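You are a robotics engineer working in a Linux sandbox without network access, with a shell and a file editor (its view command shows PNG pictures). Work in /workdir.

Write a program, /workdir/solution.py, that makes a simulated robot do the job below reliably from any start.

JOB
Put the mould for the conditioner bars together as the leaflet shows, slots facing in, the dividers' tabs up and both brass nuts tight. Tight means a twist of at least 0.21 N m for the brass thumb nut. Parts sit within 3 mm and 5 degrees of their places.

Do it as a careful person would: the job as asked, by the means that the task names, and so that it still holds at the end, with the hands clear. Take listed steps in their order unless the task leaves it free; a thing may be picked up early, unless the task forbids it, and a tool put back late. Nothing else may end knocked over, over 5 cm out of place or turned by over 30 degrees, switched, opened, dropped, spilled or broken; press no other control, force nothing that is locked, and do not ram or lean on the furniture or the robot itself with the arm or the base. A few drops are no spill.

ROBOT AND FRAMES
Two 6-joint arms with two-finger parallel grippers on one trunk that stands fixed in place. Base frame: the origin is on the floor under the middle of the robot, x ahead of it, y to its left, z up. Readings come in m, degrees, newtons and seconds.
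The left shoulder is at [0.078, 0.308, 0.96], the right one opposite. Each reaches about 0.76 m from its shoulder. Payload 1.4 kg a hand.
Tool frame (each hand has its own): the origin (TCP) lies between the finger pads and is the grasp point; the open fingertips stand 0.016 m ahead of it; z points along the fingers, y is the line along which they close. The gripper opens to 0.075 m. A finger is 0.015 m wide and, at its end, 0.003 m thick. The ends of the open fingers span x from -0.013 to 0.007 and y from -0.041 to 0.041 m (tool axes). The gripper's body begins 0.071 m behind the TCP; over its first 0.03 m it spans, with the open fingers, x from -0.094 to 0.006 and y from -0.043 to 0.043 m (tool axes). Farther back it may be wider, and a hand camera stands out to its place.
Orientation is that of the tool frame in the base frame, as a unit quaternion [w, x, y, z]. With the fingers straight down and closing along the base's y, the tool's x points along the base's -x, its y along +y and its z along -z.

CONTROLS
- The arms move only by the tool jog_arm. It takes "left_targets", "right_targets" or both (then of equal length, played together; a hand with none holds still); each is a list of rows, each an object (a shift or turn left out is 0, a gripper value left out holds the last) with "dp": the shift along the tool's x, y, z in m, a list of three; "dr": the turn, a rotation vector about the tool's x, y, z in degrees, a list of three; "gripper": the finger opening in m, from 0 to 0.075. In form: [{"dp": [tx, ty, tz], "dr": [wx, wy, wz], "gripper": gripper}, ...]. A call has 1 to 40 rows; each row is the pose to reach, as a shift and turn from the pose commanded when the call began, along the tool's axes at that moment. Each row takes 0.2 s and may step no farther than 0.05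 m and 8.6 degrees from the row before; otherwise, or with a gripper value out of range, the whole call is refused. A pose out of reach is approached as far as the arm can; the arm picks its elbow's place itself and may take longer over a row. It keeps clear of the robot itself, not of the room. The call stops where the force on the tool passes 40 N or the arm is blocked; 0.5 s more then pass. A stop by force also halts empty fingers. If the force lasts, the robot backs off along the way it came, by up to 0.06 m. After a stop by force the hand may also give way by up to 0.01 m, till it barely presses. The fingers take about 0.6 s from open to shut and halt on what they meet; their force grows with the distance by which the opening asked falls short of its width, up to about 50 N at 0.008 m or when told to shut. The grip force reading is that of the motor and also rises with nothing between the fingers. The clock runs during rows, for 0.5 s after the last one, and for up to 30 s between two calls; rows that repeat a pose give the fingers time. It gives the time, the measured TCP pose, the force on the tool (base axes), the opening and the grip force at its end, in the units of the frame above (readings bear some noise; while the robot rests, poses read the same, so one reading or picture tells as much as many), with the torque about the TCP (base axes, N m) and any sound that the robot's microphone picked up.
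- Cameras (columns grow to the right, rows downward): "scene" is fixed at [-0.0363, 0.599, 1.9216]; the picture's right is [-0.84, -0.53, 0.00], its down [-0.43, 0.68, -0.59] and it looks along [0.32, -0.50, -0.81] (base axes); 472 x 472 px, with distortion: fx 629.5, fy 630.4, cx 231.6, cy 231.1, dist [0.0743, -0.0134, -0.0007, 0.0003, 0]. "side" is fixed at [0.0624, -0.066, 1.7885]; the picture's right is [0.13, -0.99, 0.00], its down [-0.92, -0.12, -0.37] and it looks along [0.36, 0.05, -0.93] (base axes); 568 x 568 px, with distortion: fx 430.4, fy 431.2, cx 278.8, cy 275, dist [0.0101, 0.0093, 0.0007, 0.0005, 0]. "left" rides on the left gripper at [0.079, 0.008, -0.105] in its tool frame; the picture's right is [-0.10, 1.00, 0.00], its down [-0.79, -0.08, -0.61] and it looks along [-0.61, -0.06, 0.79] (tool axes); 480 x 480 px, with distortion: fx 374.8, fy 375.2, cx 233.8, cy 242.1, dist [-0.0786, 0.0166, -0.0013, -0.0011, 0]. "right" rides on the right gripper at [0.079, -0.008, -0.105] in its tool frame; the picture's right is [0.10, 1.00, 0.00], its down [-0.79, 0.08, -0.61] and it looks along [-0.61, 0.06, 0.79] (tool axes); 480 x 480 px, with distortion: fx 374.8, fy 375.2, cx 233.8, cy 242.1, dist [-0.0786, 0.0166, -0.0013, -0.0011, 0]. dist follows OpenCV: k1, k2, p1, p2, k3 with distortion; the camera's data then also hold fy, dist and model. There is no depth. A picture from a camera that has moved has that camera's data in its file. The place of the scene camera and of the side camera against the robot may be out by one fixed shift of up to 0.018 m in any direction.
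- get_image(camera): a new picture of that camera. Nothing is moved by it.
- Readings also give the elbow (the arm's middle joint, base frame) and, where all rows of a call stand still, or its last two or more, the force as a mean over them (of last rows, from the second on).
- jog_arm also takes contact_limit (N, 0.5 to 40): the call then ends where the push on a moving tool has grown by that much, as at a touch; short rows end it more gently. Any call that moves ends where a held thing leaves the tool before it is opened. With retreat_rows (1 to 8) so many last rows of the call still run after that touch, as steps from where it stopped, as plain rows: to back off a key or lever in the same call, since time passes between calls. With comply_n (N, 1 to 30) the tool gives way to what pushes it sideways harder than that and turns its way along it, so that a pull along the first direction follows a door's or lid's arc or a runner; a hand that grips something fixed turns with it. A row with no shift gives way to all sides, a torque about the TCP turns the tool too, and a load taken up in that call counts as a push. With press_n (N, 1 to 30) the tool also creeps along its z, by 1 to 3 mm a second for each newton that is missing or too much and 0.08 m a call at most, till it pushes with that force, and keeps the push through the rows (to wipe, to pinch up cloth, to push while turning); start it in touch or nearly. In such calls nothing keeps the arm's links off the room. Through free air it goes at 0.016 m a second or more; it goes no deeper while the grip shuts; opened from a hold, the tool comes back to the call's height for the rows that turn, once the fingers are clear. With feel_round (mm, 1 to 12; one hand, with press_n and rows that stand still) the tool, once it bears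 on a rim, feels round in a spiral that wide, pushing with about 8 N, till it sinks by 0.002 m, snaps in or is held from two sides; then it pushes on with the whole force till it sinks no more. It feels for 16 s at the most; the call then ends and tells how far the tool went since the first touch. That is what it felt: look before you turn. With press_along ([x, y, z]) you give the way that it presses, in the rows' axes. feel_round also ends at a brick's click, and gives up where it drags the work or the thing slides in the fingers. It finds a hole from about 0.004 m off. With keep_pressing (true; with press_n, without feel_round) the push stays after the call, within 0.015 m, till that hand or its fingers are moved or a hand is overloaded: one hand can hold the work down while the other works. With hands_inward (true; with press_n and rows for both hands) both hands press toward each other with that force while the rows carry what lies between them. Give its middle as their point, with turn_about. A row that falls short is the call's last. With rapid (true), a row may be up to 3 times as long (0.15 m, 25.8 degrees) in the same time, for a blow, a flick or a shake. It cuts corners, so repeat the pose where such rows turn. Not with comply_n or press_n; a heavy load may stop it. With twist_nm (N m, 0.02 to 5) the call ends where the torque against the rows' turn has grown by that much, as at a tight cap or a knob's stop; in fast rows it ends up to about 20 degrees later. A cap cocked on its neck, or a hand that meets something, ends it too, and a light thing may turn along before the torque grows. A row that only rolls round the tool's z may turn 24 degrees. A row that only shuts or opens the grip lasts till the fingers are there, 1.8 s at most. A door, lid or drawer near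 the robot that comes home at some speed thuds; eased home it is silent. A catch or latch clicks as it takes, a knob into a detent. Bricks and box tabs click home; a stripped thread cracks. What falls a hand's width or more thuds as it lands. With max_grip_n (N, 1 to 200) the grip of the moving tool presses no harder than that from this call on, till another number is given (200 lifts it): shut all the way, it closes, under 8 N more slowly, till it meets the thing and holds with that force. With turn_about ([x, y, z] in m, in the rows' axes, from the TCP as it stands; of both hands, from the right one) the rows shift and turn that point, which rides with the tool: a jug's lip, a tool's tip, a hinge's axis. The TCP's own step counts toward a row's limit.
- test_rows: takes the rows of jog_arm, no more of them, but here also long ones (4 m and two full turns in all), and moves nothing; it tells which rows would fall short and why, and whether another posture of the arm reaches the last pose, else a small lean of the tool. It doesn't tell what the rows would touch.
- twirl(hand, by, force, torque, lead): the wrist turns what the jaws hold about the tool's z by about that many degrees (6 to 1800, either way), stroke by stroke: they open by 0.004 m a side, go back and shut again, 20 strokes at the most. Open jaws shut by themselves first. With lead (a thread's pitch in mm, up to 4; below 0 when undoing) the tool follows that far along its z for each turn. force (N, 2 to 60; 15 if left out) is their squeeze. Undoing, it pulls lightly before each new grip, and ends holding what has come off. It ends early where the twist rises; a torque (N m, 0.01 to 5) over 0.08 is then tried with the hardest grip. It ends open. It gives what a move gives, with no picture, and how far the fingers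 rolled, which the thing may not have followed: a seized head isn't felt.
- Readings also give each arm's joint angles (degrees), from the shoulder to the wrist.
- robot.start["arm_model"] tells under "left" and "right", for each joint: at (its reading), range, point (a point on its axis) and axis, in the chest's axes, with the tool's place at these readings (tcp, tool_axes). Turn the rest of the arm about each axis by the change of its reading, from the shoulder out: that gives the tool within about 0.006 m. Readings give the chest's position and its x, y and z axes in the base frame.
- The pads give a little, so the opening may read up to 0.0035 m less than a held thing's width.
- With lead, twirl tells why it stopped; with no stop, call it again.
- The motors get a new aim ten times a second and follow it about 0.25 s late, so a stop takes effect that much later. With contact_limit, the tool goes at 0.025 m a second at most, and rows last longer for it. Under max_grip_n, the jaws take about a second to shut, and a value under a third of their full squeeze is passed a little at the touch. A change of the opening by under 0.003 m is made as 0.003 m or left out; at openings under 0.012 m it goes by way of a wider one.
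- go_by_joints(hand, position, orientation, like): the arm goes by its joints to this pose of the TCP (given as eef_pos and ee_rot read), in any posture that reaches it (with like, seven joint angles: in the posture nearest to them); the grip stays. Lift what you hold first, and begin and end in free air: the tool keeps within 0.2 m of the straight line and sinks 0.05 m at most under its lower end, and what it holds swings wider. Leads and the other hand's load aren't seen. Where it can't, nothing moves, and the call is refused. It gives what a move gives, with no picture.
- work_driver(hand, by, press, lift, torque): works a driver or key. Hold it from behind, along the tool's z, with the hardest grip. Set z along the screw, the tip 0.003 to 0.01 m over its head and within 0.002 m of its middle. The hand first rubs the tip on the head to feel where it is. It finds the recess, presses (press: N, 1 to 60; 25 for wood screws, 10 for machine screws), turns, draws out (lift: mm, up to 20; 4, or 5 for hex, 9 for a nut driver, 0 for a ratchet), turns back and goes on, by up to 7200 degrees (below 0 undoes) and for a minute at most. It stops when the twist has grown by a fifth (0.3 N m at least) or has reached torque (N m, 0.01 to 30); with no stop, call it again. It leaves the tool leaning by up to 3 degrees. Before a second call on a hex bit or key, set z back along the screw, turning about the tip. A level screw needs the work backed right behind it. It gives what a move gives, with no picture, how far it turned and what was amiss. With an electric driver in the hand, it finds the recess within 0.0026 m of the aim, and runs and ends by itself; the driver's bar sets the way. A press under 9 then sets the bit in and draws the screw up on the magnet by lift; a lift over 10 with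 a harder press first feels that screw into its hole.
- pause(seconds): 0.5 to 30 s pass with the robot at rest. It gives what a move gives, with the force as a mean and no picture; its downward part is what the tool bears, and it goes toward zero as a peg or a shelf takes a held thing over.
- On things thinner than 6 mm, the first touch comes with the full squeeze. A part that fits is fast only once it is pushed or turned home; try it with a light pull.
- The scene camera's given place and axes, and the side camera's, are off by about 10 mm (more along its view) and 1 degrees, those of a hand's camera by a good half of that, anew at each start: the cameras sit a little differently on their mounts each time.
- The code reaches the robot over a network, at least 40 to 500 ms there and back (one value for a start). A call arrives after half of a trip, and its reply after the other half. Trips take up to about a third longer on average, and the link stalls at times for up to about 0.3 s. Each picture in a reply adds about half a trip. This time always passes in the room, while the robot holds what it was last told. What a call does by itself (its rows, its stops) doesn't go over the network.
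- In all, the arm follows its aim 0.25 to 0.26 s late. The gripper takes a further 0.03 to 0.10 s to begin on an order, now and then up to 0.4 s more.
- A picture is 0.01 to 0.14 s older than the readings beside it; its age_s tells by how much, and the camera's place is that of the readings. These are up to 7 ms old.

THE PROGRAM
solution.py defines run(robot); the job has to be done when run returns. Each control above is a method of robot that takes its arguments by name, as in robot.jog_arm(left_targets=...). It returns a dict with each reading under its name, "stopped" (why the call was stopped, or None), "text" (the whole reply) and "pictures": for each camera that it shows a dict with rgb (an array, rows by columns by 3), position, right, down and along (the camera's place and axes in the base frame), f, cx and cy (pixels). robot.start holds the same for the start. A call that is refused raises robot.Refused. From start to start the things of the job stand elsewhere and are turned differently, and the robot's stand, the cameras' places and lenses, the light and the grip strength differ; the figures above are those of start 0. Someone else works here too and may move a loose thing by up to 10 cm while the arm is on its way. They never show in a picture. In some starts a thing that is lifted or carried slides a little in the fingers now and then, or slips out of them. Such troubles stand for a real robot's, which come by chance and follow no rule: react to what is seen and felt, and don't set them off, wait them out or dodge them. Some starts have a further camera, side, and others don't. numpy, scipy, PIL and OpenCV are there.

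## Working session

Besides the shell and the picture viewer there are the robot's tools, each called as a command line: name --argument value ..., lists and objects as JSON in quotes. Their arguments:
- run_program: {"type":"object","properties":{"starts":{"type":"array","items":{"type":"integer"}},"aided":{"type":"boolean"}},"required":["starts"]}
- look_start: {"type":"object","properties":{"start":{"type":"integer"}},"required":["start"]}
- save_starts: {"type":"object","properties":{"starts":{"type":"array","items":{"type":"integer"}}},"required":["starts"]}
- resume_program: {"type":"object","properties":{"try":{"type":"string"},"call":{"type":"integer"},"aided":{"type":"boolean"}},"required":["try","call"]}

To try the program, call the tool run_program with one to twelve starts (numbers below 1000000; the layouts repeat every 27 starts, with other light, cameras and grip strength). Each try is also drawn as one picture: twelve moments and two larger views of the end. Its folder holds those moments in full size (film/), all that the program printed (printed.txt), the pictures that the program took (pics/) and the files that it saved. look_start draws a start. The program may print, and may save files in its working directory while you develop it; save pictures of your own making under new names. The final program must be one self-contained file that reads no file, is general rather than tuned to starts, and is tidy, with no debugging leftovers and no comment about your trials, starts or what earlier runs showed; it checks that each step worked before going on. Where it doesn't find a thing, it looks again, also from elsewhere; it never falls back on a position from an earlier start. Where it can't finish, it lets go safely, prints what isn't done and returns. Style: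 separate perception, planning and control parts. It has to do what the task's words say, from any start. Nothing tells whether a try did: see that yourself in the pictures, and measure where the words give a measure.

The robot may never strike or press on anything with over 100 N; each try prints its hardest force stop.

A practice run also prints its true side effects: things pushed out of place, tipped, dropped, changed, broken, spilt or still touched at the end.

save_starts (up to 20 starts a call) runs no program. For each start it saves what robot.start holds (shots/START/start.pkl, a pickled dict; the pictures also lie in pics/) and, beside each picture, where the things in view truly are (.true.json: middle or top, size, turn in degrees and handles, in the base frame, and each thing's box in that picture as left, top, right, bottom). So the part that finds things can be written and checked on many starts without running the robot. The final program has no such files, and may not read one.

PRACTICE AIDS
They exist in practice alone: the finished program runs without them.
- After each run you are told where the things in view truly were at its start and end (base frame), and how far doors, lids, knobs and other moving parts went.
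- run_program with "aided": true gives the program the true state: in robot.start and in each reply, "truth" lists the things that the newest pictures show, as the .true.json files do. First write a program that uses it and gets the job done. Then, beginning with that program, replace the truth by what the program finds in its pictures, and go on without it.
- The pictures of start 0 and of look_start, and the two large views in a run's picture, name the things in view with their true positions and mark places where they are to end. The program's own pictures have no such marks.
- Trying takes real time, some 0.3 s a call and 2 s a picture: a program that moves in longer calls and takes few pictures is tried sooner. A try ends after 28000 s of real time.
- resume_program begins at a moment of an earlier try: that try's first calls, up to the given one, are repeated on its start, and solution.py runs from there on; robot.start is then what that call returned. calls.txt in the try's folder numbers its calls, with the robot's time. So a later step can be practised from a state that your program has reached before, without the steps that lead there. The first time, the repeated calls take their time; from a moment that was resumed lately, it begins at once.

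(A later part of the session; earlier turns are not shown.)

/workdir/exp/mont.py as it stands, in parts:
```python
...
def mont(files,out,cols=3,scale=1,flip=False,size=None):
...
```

View /workdir/v/a.png

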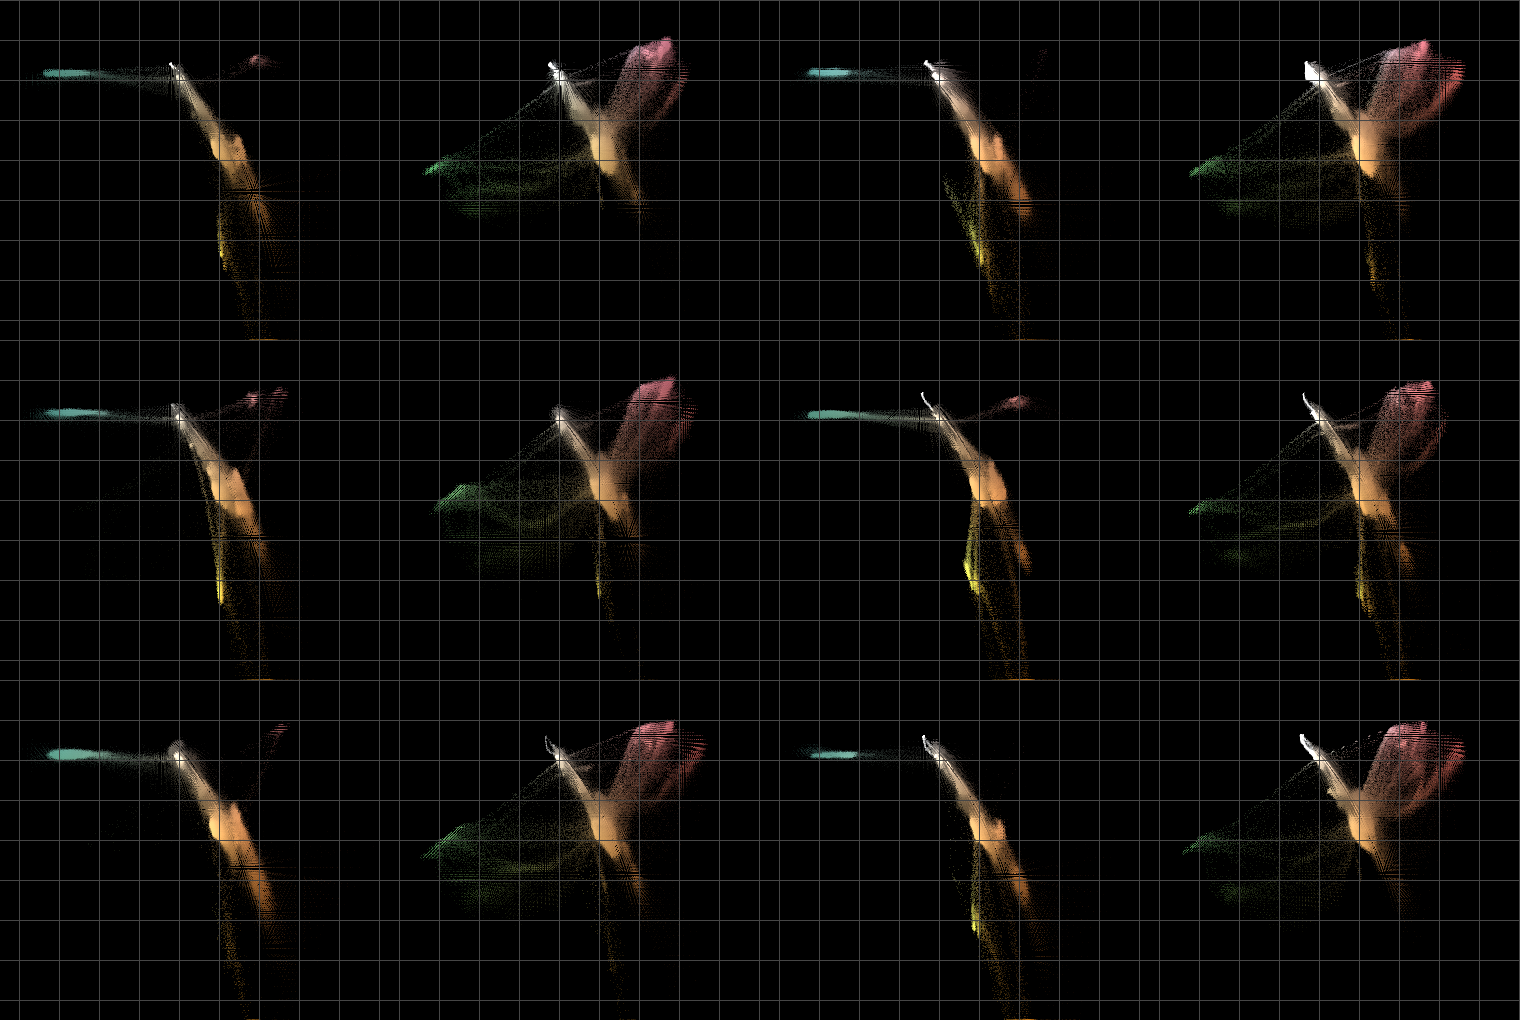

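```bash
cd /workdir; ls exp runs; cat exp/base0.py; cat exp/kin1.py
```

```text
exp:
B9.pkl
base0.py
e1.py
e2.py
e3.py
fitarm.py
fitfinger.py
kin0.py
kin1.py
mont.py
sfm.py
sfm9.pkl
tomo.py
tomo2.py

runs:
002_start1
004_start0
005_start9
006_start13
006_start14
006_start17
006_start25
006_start3
006_start8
import numpy as np, pickle, time
from scipy.spatial.transform import Rotation as Rot
np.set_printoptions(precision=4,suppress=True,linewidth=170)
def rot(v): return Rot.from_rotvec(v).as_matrix()
def down(yaw,tilt=0,lean=0):
    return rot([0,0,np.radians(yaw)])@rot([0,-np.radians(tilt),0])@rot([np.radians(lean),0,0])@np.diag([-1.,1,-1])
def quat(R): return Rot.from_matrix(R).as_quat(scalar_first=True).tolist()
def mat(q): return Rot.from_quat(q,scalar_first=True).as_matrix()
LOG=[]
class A:
    def __init__(s,robot,h):
        s.r=robot;s.h=h;s.take(robot.start);s.cp,s.cR=s.p.copy(),s.R.copy()
    def take(s,o):
        h=s.h
        if h+'_eef_pos' in o:
            s.p=np.array(o[h+'_eef_pos']);s.R=mat(o[h+'_ee_rot']);s.f=np.array(o[h+'_contact_force']);s.w=o[h+'_grip_width'];s.o=o
        LOG.append(o);return o
    def show(s,tag=''):
        o=s.o;h=s.h
        print(tag,h,'t%.1f'%o['time_s'],'p',s.p,'err mm',np.round((s.p-s.cp)*1e3,1),'deg',np.round(np.degrees(Rot.from_matrix(s.R@s.cR.T).as_rotvec()),2),'F',s.f,'M',o[h+'_moment'],'w',s.w,o[h+'_grip_force'],'q',o[h+'_joint angles'],o['stopped'])
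    def go(s,p,R,**k):
        try:o=s.r.go_by_joints(hand=s.h,position=[float(x) for x in p],orientation=quat(R),**k)
        except s.r.Refused as e: print('refused',e);return None
        s.cp,s.cR=np.array(p,float),R.copy();s.take(o);s.show('go');return o
    def jog(s,p=None,R=None,g=None,step=0.03,astep=7,hold=0,n=None,show=True,**k):
        p=s.cp if p is None else np.array(p,float);R=s.cR if R is None else R
        dp=s.cR.T@(p-s.cp);dr=np.degrees(Rot.from_matrix(s.cR.T@R).as_rotvec())
        n=n or max(1,int(np.ceil(max(np.linalg.norm(dp)/step,np.linalg.norm(dr)/astep))))
        rows=[dict(dp=(dp*min(i,n)/n).tolist(),dr=(dr*min(i,n)/n).tolist(),**({} if g is None else {'gripper':g})) for i in range(1,n+1+hold)]
        o=s.r.jog_arm(**{s.h+'_targets':rows},**k);s.cp,s.cR=p.copy(),R.copy();s.take(o)
        if show:s.show('jog')
        return o
    def pic(s,cam=None):
        o=s.r.get_image(camera=cam or s.h);LOG.append(o);return o
def save(): pickle.dump(LOG,open('log.pkl','wb'))
class Kin:
    def __init__(s,hand):
        s.s=1. if hand=='right' else -1.; s.o=np.array([0.06,-0.3*s.s,0.96])
    def fk(s,q):
        q=np.radians(q)
        R=rot([0,0,s.s*q[0]]);p=s.o+R@[0.02,0,0]
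        R=R@rot([0,q[1],0]);p=p+R@[0,0,0.264]
        R=R@rot([0,q[2]-np.pi/2,0]);p=p+R@[0.245,0,0.06]
        R=R@rot([0,q[3],0]);p=p+R@[0.074,0,0]
        R=R@rot([0,0,-s.s*(q[4]-np.pi/2)])@rot([s.s*q[5],0,0]);p=p+R@[0.1662,0,-0.044]
        return p,R@np.array([[0,0,1.],[0,1,0],[-1,0,0]])
    def ik(s,p,R):
        w=p-R@[0.044,0,0.1662]-s.o;a=np.arctan2(w[1],w[0]);Z=rot([0,0,-a]);w=Z@w;T=Z@R
        pitch=np.arctan2(-T[2,2],T[0,2]);phi=np.arcsin(T[1,2])
        x=w[0]-0.02-0.074*np.cos(pitch);z=w[2]+0.074*np.sin(pitch)
        l1,l2,b=0.264,np.hypot(.245,.06),np.arctan2(.06,.245)
        el=np.arccos(np.clip((x*x+z*z-l1*l1-l2*l2)/(2*l1*l2),-1,1))
        q2=np.arctan2(x,z)-np.arctan2(l2*np.sin(el),l1+l2*np.cos(el));q4=el+b
        M=(rot([0,pitch,0])@rot([0,0,phi])).T@T
        return np.degrees([s.s*a,q2,q4,pitch-q2-q4+np.pi/2,np.pi/2-s.s*phi,s.s*np.arctan2(M[2,1],M[1,1])])
```

View /workdir/start0/pics/000_scene.png

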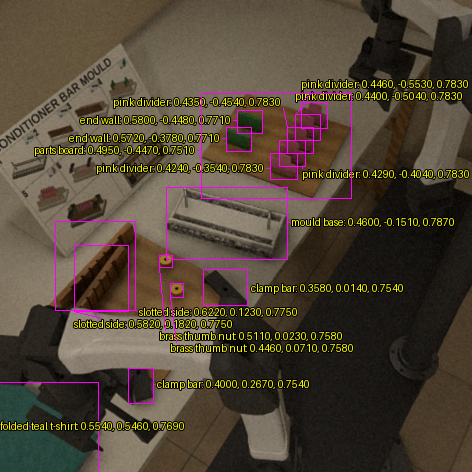

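```bash
cd /workdir; cat exp/mont.py; ls runs/004_start0/pics | grep png | tr '\n' ' '; cat exp/fitfinger.py | head -80; cat shots/0/pics/000_scene.true.json | python3 -c "
import json,sys
d=json.load(sys.stdin)
print(type(d))
for t in (d if isinstance(d,list) else d['things']): print(t)"
```

```text
import cv2,numpy as np,sys
def mont(files,out,cols=3,scale=1,flip=False,size=None):
    ims=[]
    for f in files:
        im=cv2.imread(f) if isinstance(f,str) else f
        if flip: im=im[::-1,::-1].copy()
        if size: im=cv2.resize(im,size,interpolation=cv2.INTER_AREA)
        if scale!=1: im=cv2.resize(im,None,fx=scale,fy=scale,interpolation=cv2.INTER_CUBIC if scale>1 else cv2.INTER_AREA)
        if isinstance(f,str): cv2.putText(im,f.split('/')[-1][:-4],(3,14),0,0.5,(0,0,255),1)
        ims.append(im)
    H=max(i.shape[0] for i in ims);W=max(i.shape[1] for i in ims)
    ims=[cv2.copyMakeBorder(i,0,H-i.shape[0],0,W-i.shape[1],0) for i in ims]
    while len(ims)%cols: ims.append(np.zeros_like(ims[0]))
    cv2.imwrite(out,np.vstack([np.hstack(ims[i:i+cols]) for i in range(0,len(ims),cols)]))
if __name__=='__main__':
    mont(sys.argv[4:],sys.argv[1],int(sys.argv[2]),float(sys.argv[3]))
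000_left.png 000_right.png 000_scene.png 000_side.png 002_right.png 004_right.png 006_right.png 009_right.png 011_right.png 015_right.png 017_right.png 019_right.png 022_right.png 024_right.png 026_left.png 029_left.png 032_left.png 034_left.png 038_left.png 040_left.png 041_scene.png 042_side.png import sys;sys.path.insert(0,'exp');from sfm import *
exec(open('exp/base0.py').read())
from scipy.optimize import least_squares
from scipy.ndimage import map_coordinates
from mont import mont
np.set_printoptions(precision=2)
def proj(p,Y):
    x=Y[:,0]/Y[:,2];y=Y[:,1]/Y[:,2];k1,k2,p1,p2,_=p['dist'];r=x*x+y*y;g=1+k1*r+k2*r*r
    return np.c_[p['f']*(x*g+2*p1*x*y+p2*(r+2*x*x))+p['cx'],p['fy']*(y*g+p1*(r+2*y*y)+2*p2*x*y)+p['cy']]
def nominal(h):
    s=1 if h=='right' else -1
    R=rot(np.array([-531.48,-484.35,1413.71])/1e3)
    if h=='left': R=np.diag([1,-1,1.])@R@np.diag([-1,1,1.])
    return np.array([0.0798,-0.008*s,-0.1047]),R
cams=[]
for s in (3,8,13,14,17,25):
    D=pickle.load(open(f'runs/006_start{s}/D.pkl','rb'))
    for h in ('left','right'):
        ds=[d for d in D if d['hand']==h];op=[d for d in ds if d['o'][h+'_grip_width']>0.07]
        ims=[(np.percentile([d['pic']['rgb'].mean(2) for d in op],75,axis=0),0.075)]+[(d['pic']['rgb'].mean(2),d['o'][h+'_grip_width']) for d in ds if d['o'][h+'_grip_width']<0.07]
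        cams.append(dict(h=h,p=ds[0]['pic'],ims=ims))
D=pickle.load(open('runs/005_start9/D.pkl','rb'));D=[d for d in D if 'pic' in d]
cams.append(dict(h='right',p=D[0]['pic']['pictures']['right'],ims=[(np.mean([d['pic']['pictures']['right']['rgb'].mean(2) for d in D[38:-3]],0),0.075)]+[(d['pic']['pictures']['right']['rgb'].mean(2),d['o']['right_grip_width']) for d in D[-3:]]))
def cam(c,x,P):
    a,R=nominal(c['h']);R=rot(x[3:]/57.3)@R
    return proj(c['p'],(P/1e3-a-x[:3]/1e3)@R)
def fin(V,w,s): return (V+[0,w*500,0])*[1,s,1]
# manual start from start 9
c=cams[-1];pts={0:[(194,35),(551,67),(1022,39),(1264,61),(315,540),(438,552)],1:[(186,34),(560,67),(1014,38),(1273,61),(307,539),(447,552)],2:[(199,70),(538,105),(1025,75),(1253,98),(314,575),(431,590)],
 3:[(120,112),(625,150),(960,115),(1322,140),(268,612),(490,630)],4:[None,None,None,None,(97,795),(672,848)]}
ws=[.075,.075,.05,.05,.025,.025];V=[]
x0=np.array([-6.8,-1.5,9.7,0,0,0])*0
def r0(z):
    out=[]
    for k,l in pts.items():
        for i,u in enumerate(l):
            if u: out.append(cam(c,z[:6],fin(z[6+3*k:9+3*k][None],ws[i],(-1,1)[i%2]))[0]-[(u[0]%768+.5)/1.6-.5,(u[1]%496+.5)/1.6-.5+170])
    return np.r_[np.ravel(out),z[:3]/5,z[3:6]/.6,(z[8]-16)*3,(z[6]+z[12])*1]
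z=least_squares(r0,np.r_[x0,3,0,16,3,3,16,-3,0,16,8,7,0,10,25,-40.]).x;print(z[:6],z[6:].reshape(-1,3),np.abs(r0(z)).max())
V=z[6:].reshape(-1,3)
def r1(e):
    return np.r_[cam(c,z[:6],fin(np.array([[e[0],0,e[1]]]),.075,-1))[0]-[153/1.6,412/1.6+170]]
e=least_squares(r1,[-30,-30.]).x;print(e);V=np.vstack([V,[e[0],0,e[1]]])
LINES=[(0,1,2),(1,3,6),(3,4,14),(2,0,3),(5,2,16)]
X=[]
for c in cams:
    im=c['ims'][0][0];m=(im<100).astype('u1');n,lab=cv2.connectedComponents(cv2.morphologyEx(m,cv2.MORPH_OPEN,np.ones((3,3))));m=lab==lab[440:,:].max(0).max() if 0 else np.isin(lab,np.unique(lab[400]))&(lab>0)
    tips=[]
    for a,b in((40,220),(250,440)):
        v,u=np.nonzero(m[120:,a:b]);k=v<=v.min()+1;tips.append([u[k].mean()+a,v.min()+120])
    f=lambda t:np.r_[(cam(c,np.r_[t],np.vstack([fin((V[:1]+V[1:2])/2,.075,s) for s in(-1,1)]))-tips).ravel(),t[3:]*2]
    X.append(least_squares(f,np.zeros(6)).x)
X=np.array(X)
def measure(Rr):
    M=[]
    for ci,c in enumerate(cams):
        for im,w in c['ims']:
            for s in(-1,1):
                for li,(a,b,n) in enumerate(LINES):
                    if w<0.02 and li in(3,4):continue
                    t=np.linspace(0.15,0.85,n) if n>3 else np.linspace(.35,.65,n)
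                    F=fin(V,w,s);P=F[a]+t[:,None]*(F[b]-F[a]);u=cam(c,X[ci],P);d=cam(c,X[ci],P+(F[b]-F[a])*.01)-u;d/=np.linalg.norm(d,axis=1)[:,None]
                    nn=np.c_[d[:,1],-d[:,0]]*s;k=np.arange(-Rr,Rr+.01,.25);q=u[:,None]+k[None,:,None]*nn[:,None]
                    pr=map_coordinates(im,[q[...,1],q[...,0]],order=1,mode='nearest');g=pr[:,6:]-pr[:,:-6];j=g.argmax(1)
                    for i in range(n):
                        if g[i,j[i]]>15 and 5<u[i,0]<475 and u[i,1]<410 and 0<j[i]<g.shape[1]-1:
                            lo,hi=max(0,j[i]-6),j[i]+7;gg=np.maximum(g[i,lo:hi]-g[i,j[i]]*.4,0);o=(gg*k[3:-3][lo:hi]).sum()/gg.sum()
                            M.append((ci,w,s,a,b,t[i],*(u[i]+o*nn[i]),*nn[i]))
    return np.array(M)
V0=V.copy()
for Rr in(9,6,4,3):
    M=measure(Rr)
    def res(z,full=False):
        V=z[:18].reshape(6,3);X=z[18:].reshape(-1,6);out=[]
        for ci,c in enumerate(cams):
            m=M[M[:,0]==ci];P=V[m[:,3].astype(int)]*(1-m[:,5:6])+V[m[:,4].astype(int)]*m[:,5:6];P[:,1]=(P[:,1]+m[:,1]*500)*m[:,2]
            out.append(((cam(c,X[ci],P)-m[:,6:8])*m[:,8:10]).sum(1))
        out=np.concatenate(out)
        if full:return out
        return np.r_[out/.3,(X[:,:3]/8).ravel(),(X[:,3:]/.8).ravel(),(V-V0).ravel()/3,(V[0,2]-16)*10,(V[2,2]-16)*10,(V[1,2]-16)*3,(V[0,0]+V[2,0])*3]
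<class 'dict'>
{'name': 'mould base', 'centre': [0.46, -0.151, 0.787], 'size': [0.26, 0.124, 0.095], 'yaw': -167.0, 'tilt': 0, 'foot_top_z': [0.74, 0.835], 'box': [166, 187, 287, 259]}
{'name': 'slotted side', 'centre': [0.622, 0.123, 0.775], 'size': [0.24, 0.014, 0.055], 'yaw': -91.0, 'tilt': 0, 'foot_top_z': [0.748, 0.803], 'box': [55, 221, 135, 310]}
{'name': 'end wall', 'centre': [0.572, -0.378, 0.771], 'size': [0.01, 0.067, 0.047], 'yaw': -84.0, 'tilt': 0, 'foot_top_z': [0.748, 0.795], 'box': [226, 127, 251, 151]}
{'name': 'clamp bar', 'centre': [0.4, 0.267, 0.754], 'size': [0.034, 0.104, 0.019], 'yaw': 50.0, 'tilt': 5, 'foot_top_z': [0.74, 0.767], 'box': [128, 368, 153, 403]}
{'name': 'slotted side', 'centre': [0.582, 0.182, 0.775], 'size': [0.24, 0.014, 0.055], 'yaw': -84.0, 'tilt': 0, 'foot_top_z': [0.748, 0.803], 'box': [74, 245, 128, 311]}
{'name': 'end wall', 'centre': [0.58, -0.448, 0.771], 'size': [0.01, 0.067, 0.047], 'yaw': -84.0, 'tilt': 0, 'foot_top_z': [0.748, 0.795], 'box': [237, 110, 262, 133]}
{'name': 'clamp bar', 'centre': [0.358, 0.014, 0.754], 'size': [0.034, 0.104, 0.019], 'yaw': 75.0, 'tilt': 5, 'foot_top_z': [0.74, 0.767], 'box': [203, 269, 247, 305]}
{'name': 'pink divider', 'centre': [0.424, -0.354, 0.783], 'size': [0.003, 0.067, 0.071], 'yaw': -84.0, 'tilt': 0, 'foot_top_z': [0.748, 0.819], 'box': [270, 153, 297, 179]}
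{'name': 'pink divider', 'centre': [0.429, -0.404, 0.783], 'size': [0.003, 0.067, 0.071], 'yaw': -84.0, 'tilt': 0, 'foot_top_z': [0.748, 0.819], 'box': [279, 140, 305, 166]}
{'name': 'pink divider', 'centre': [0.435, -0.454, 0.783], 'size': [0.003, 0.067, 0.071], 'yaw': -84.0, 'tilt': 0, 'foot_top_z': [0.748, 0.819], 'box': [287, 127, 313, 153]}
{'name': 'pink divider', 'centre': [0.44, -0.504, 0.783], 'size': [0.003, 0.067, 0.071], 'yaw': -84.0, 'tilt': 0, 'foot_top_z': [0.748, 0.819], 'box': [295, 114, 320, 140]}
{'name': 'pink divider', 'centre': [0.446, -0.553, 0.783], 'size': [0.003, 0.067, 0.071], 'yaw': -84.0, 'tilt': 0, 'foot_top_z': [0.748, 0.819], 'box': [301, 102, 327, 128]}
{'name': 'brass thumb nut', 'centre': [0.511, 0.023, 0.758], 'size': [0.028, 0.028, 0.02], 'yaw': 71.0, 'tilt': 0, 'foot_top_z': [0.748, 0.768], 'box': [159, 255, 172, 267]}
{'name': 'brass thumb nut', 'centre': [0.446, 0.071, 0.758], 'size': [0.028, 0.028, 0.02], 'yaw': -125.0, 'tilt': 0, 'foot_top_z': [0.748, 0.768], 'box': [170, 283, 183, 297]}
{'name': 'parts board', 'centre': [0.495, -0.447, 0.751], 'size': [0.27, 0.31, 0.022], 'yaw': -84.0, 'tilt': 0, 'foot_top_z': [0.74, 0.762], 'box': [201, 93, 351, 198]}
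{'name': 'folded teal t-shirt', 'centre': [0.554, 0.546, 0.769], 'size': [0.286, 0.372, 0.02], 'yaw': -89.0, 'tilt': 0, 'foot_top_z': [0.76, 0.779], 'box': [-12, 382, 98, 475]}
```

```bash
cd /workdir; P=runs/004_start0/pics; python3 - <<'E'
import sys;sys.path.insert(0,'exp')
from mont import mont
import cv2
P='runs/004_start0/pics/'
mont([P+f+'.png' for f in ['026_left','029_left','032_left','034_left','038_left','040_left']],'v/a.png',3,1.2)
mont([P+f+'.png' for f in ['004_right','011_right','015_right','017_right','019_right','022_right']],'v/b.png',3,1.2)
E
```

```text
(no output)
```

View /workdir/v/a.png

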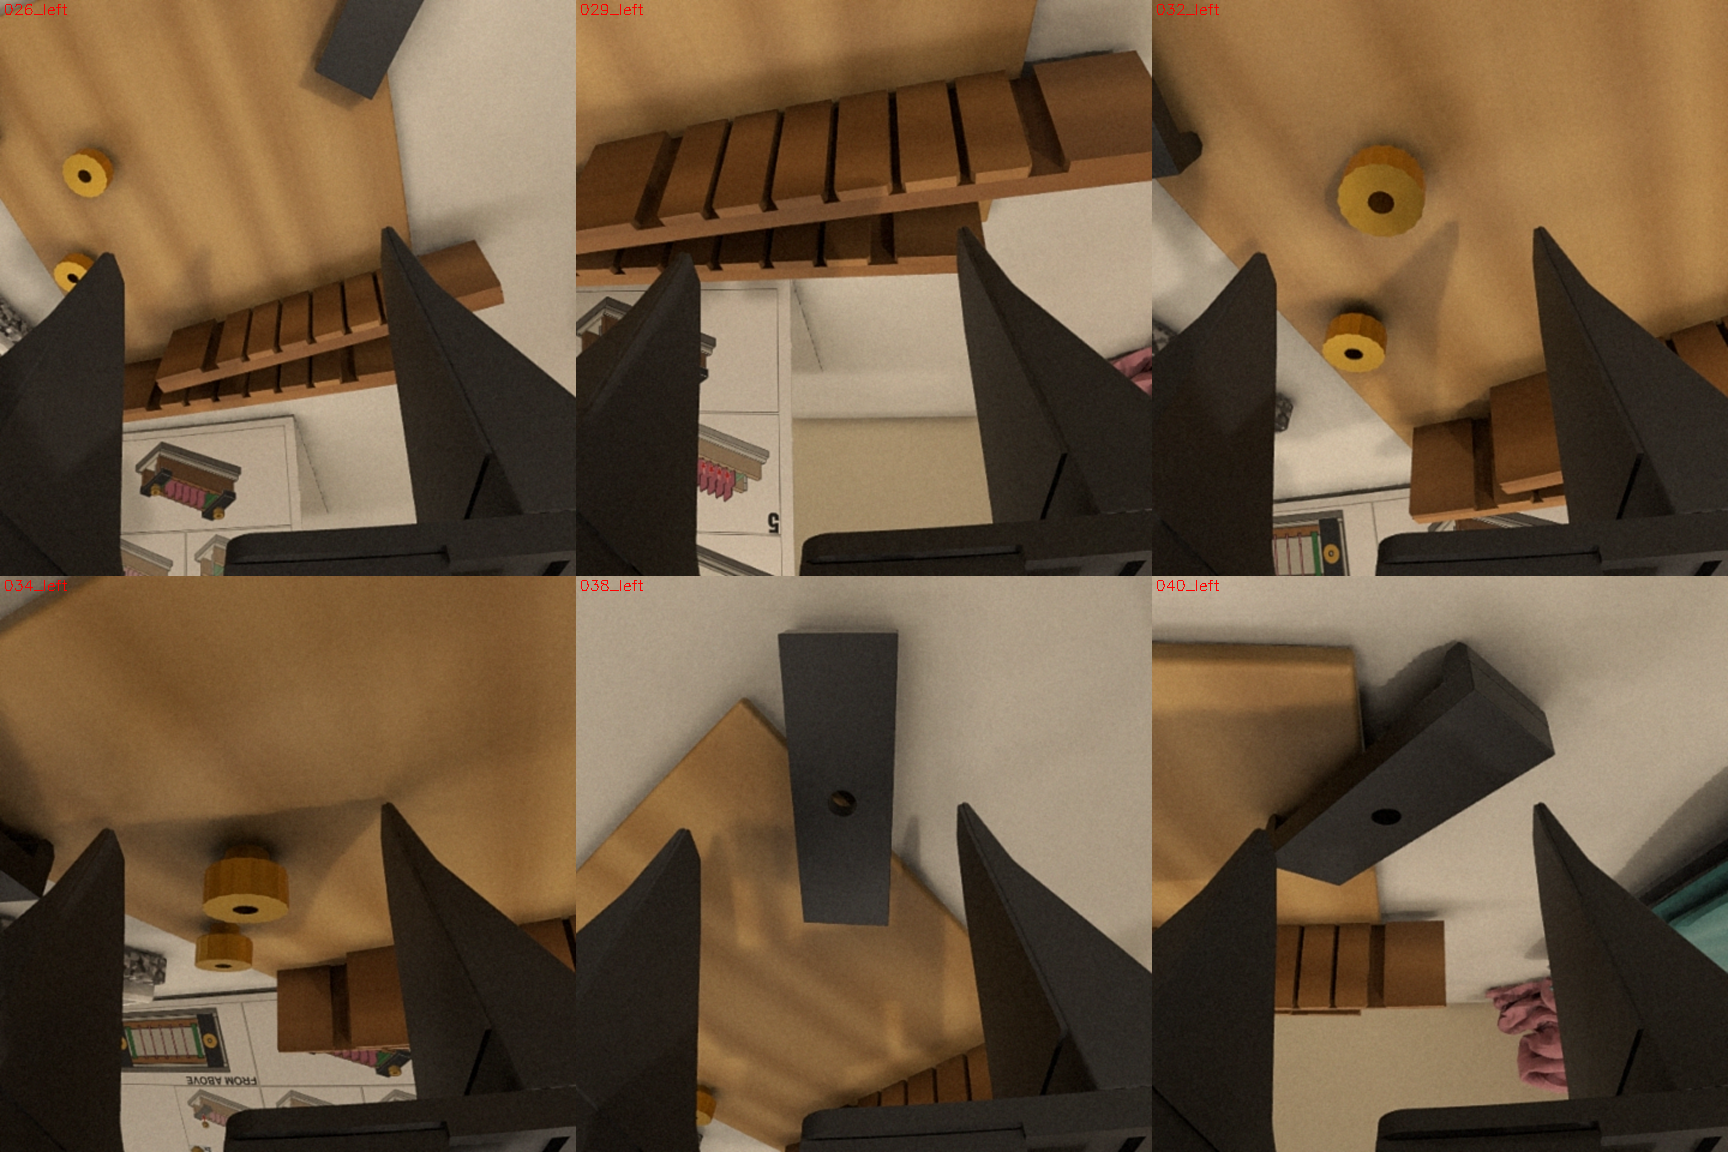

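View /workdir/v/b.png

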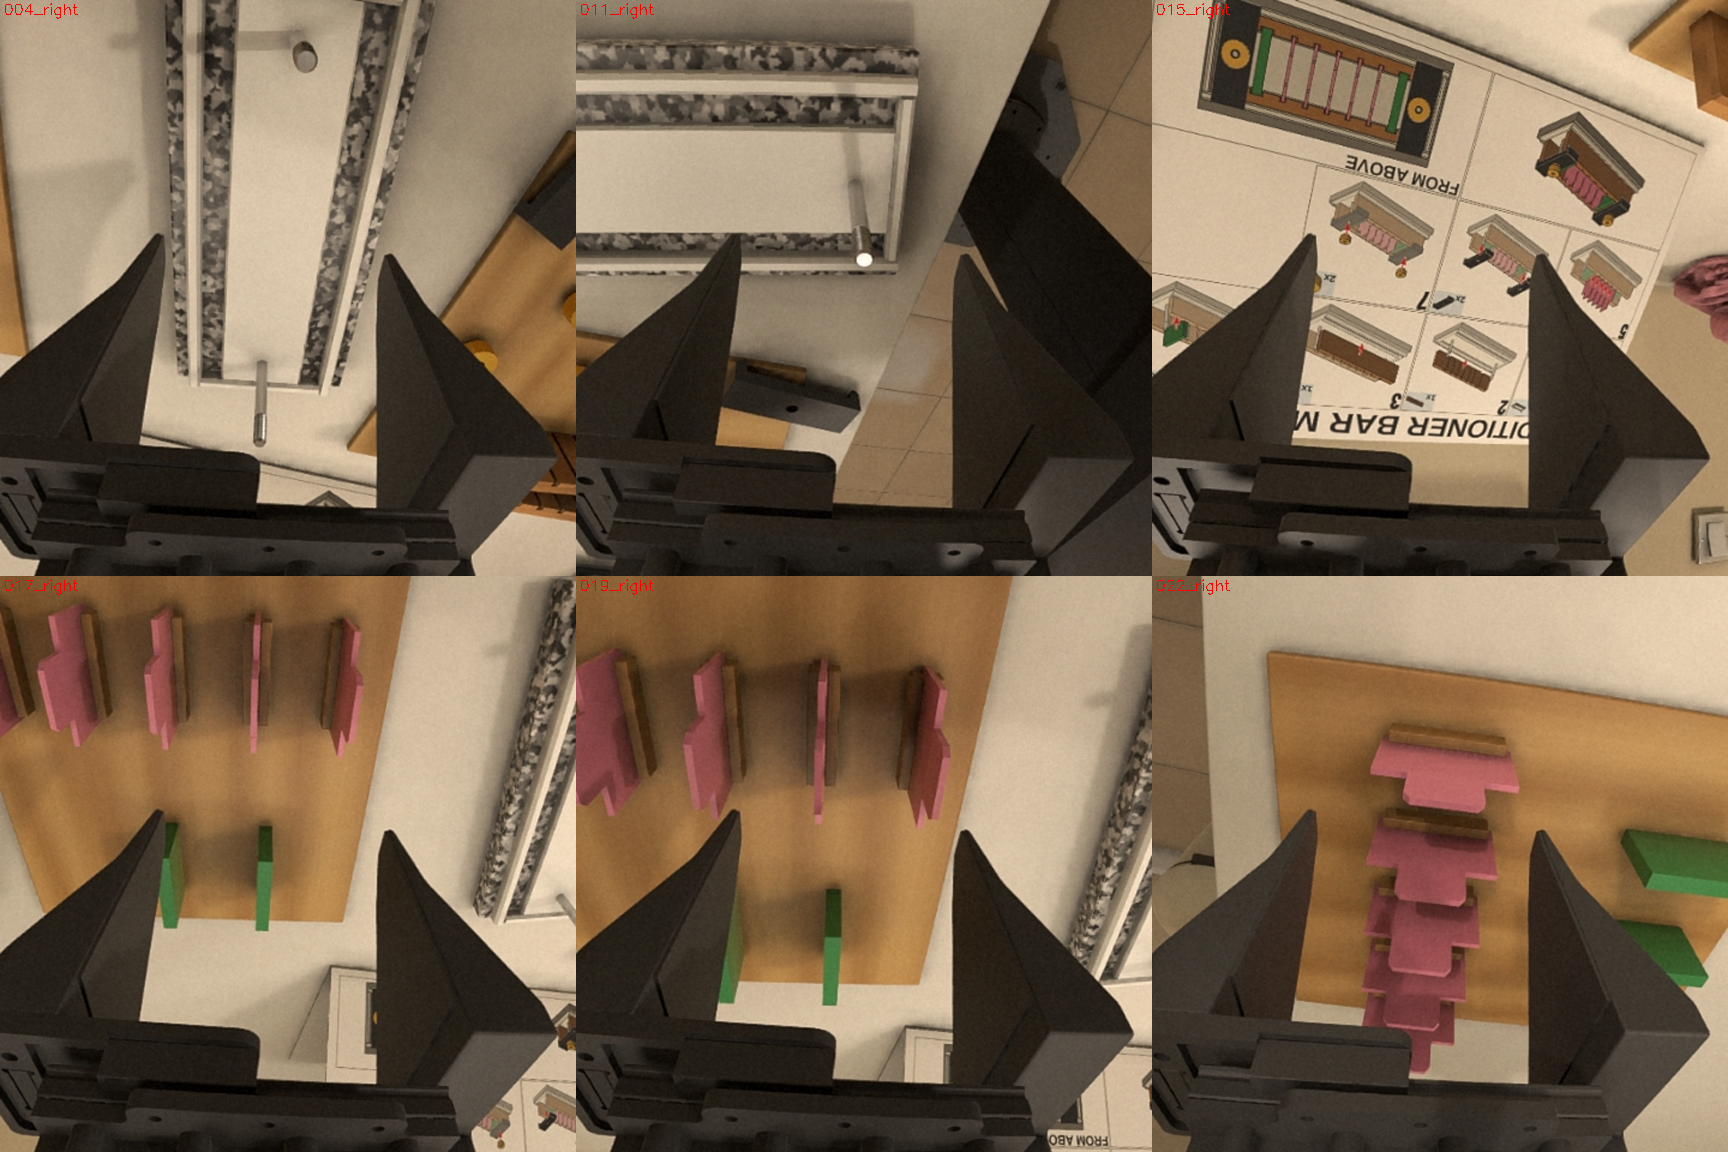

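```bash
cd /workdir; python3 - <<'E'
import sys;sys.path.insert(0,'exp')
from mont import mont
import cv2,numpy as np
P='runs/004_start0/pics/'
def crop(f,x,y,w,s,g=0.6):
    im=cv2.imread(P+f+'.png')[y:y+w,x:x+w]
    im=(255*(im/255.)**g).astype('u1')
    return cv2.resize(im,(500,500),interpolation=cv2.INTER_CUBIC)[::-1,::-1].copy()
mont([crop('029_left',290,50,125,4),crop('040_left',200,40,150,4),crop('034_left',150,205,105,4),crop('022_right',165,110,150,4),crop('022_right',360,190,120,4),crop('032_left',0,60,110,4,0.45)],'v/a.png',3,1)
E
```

```text
(no output)
```

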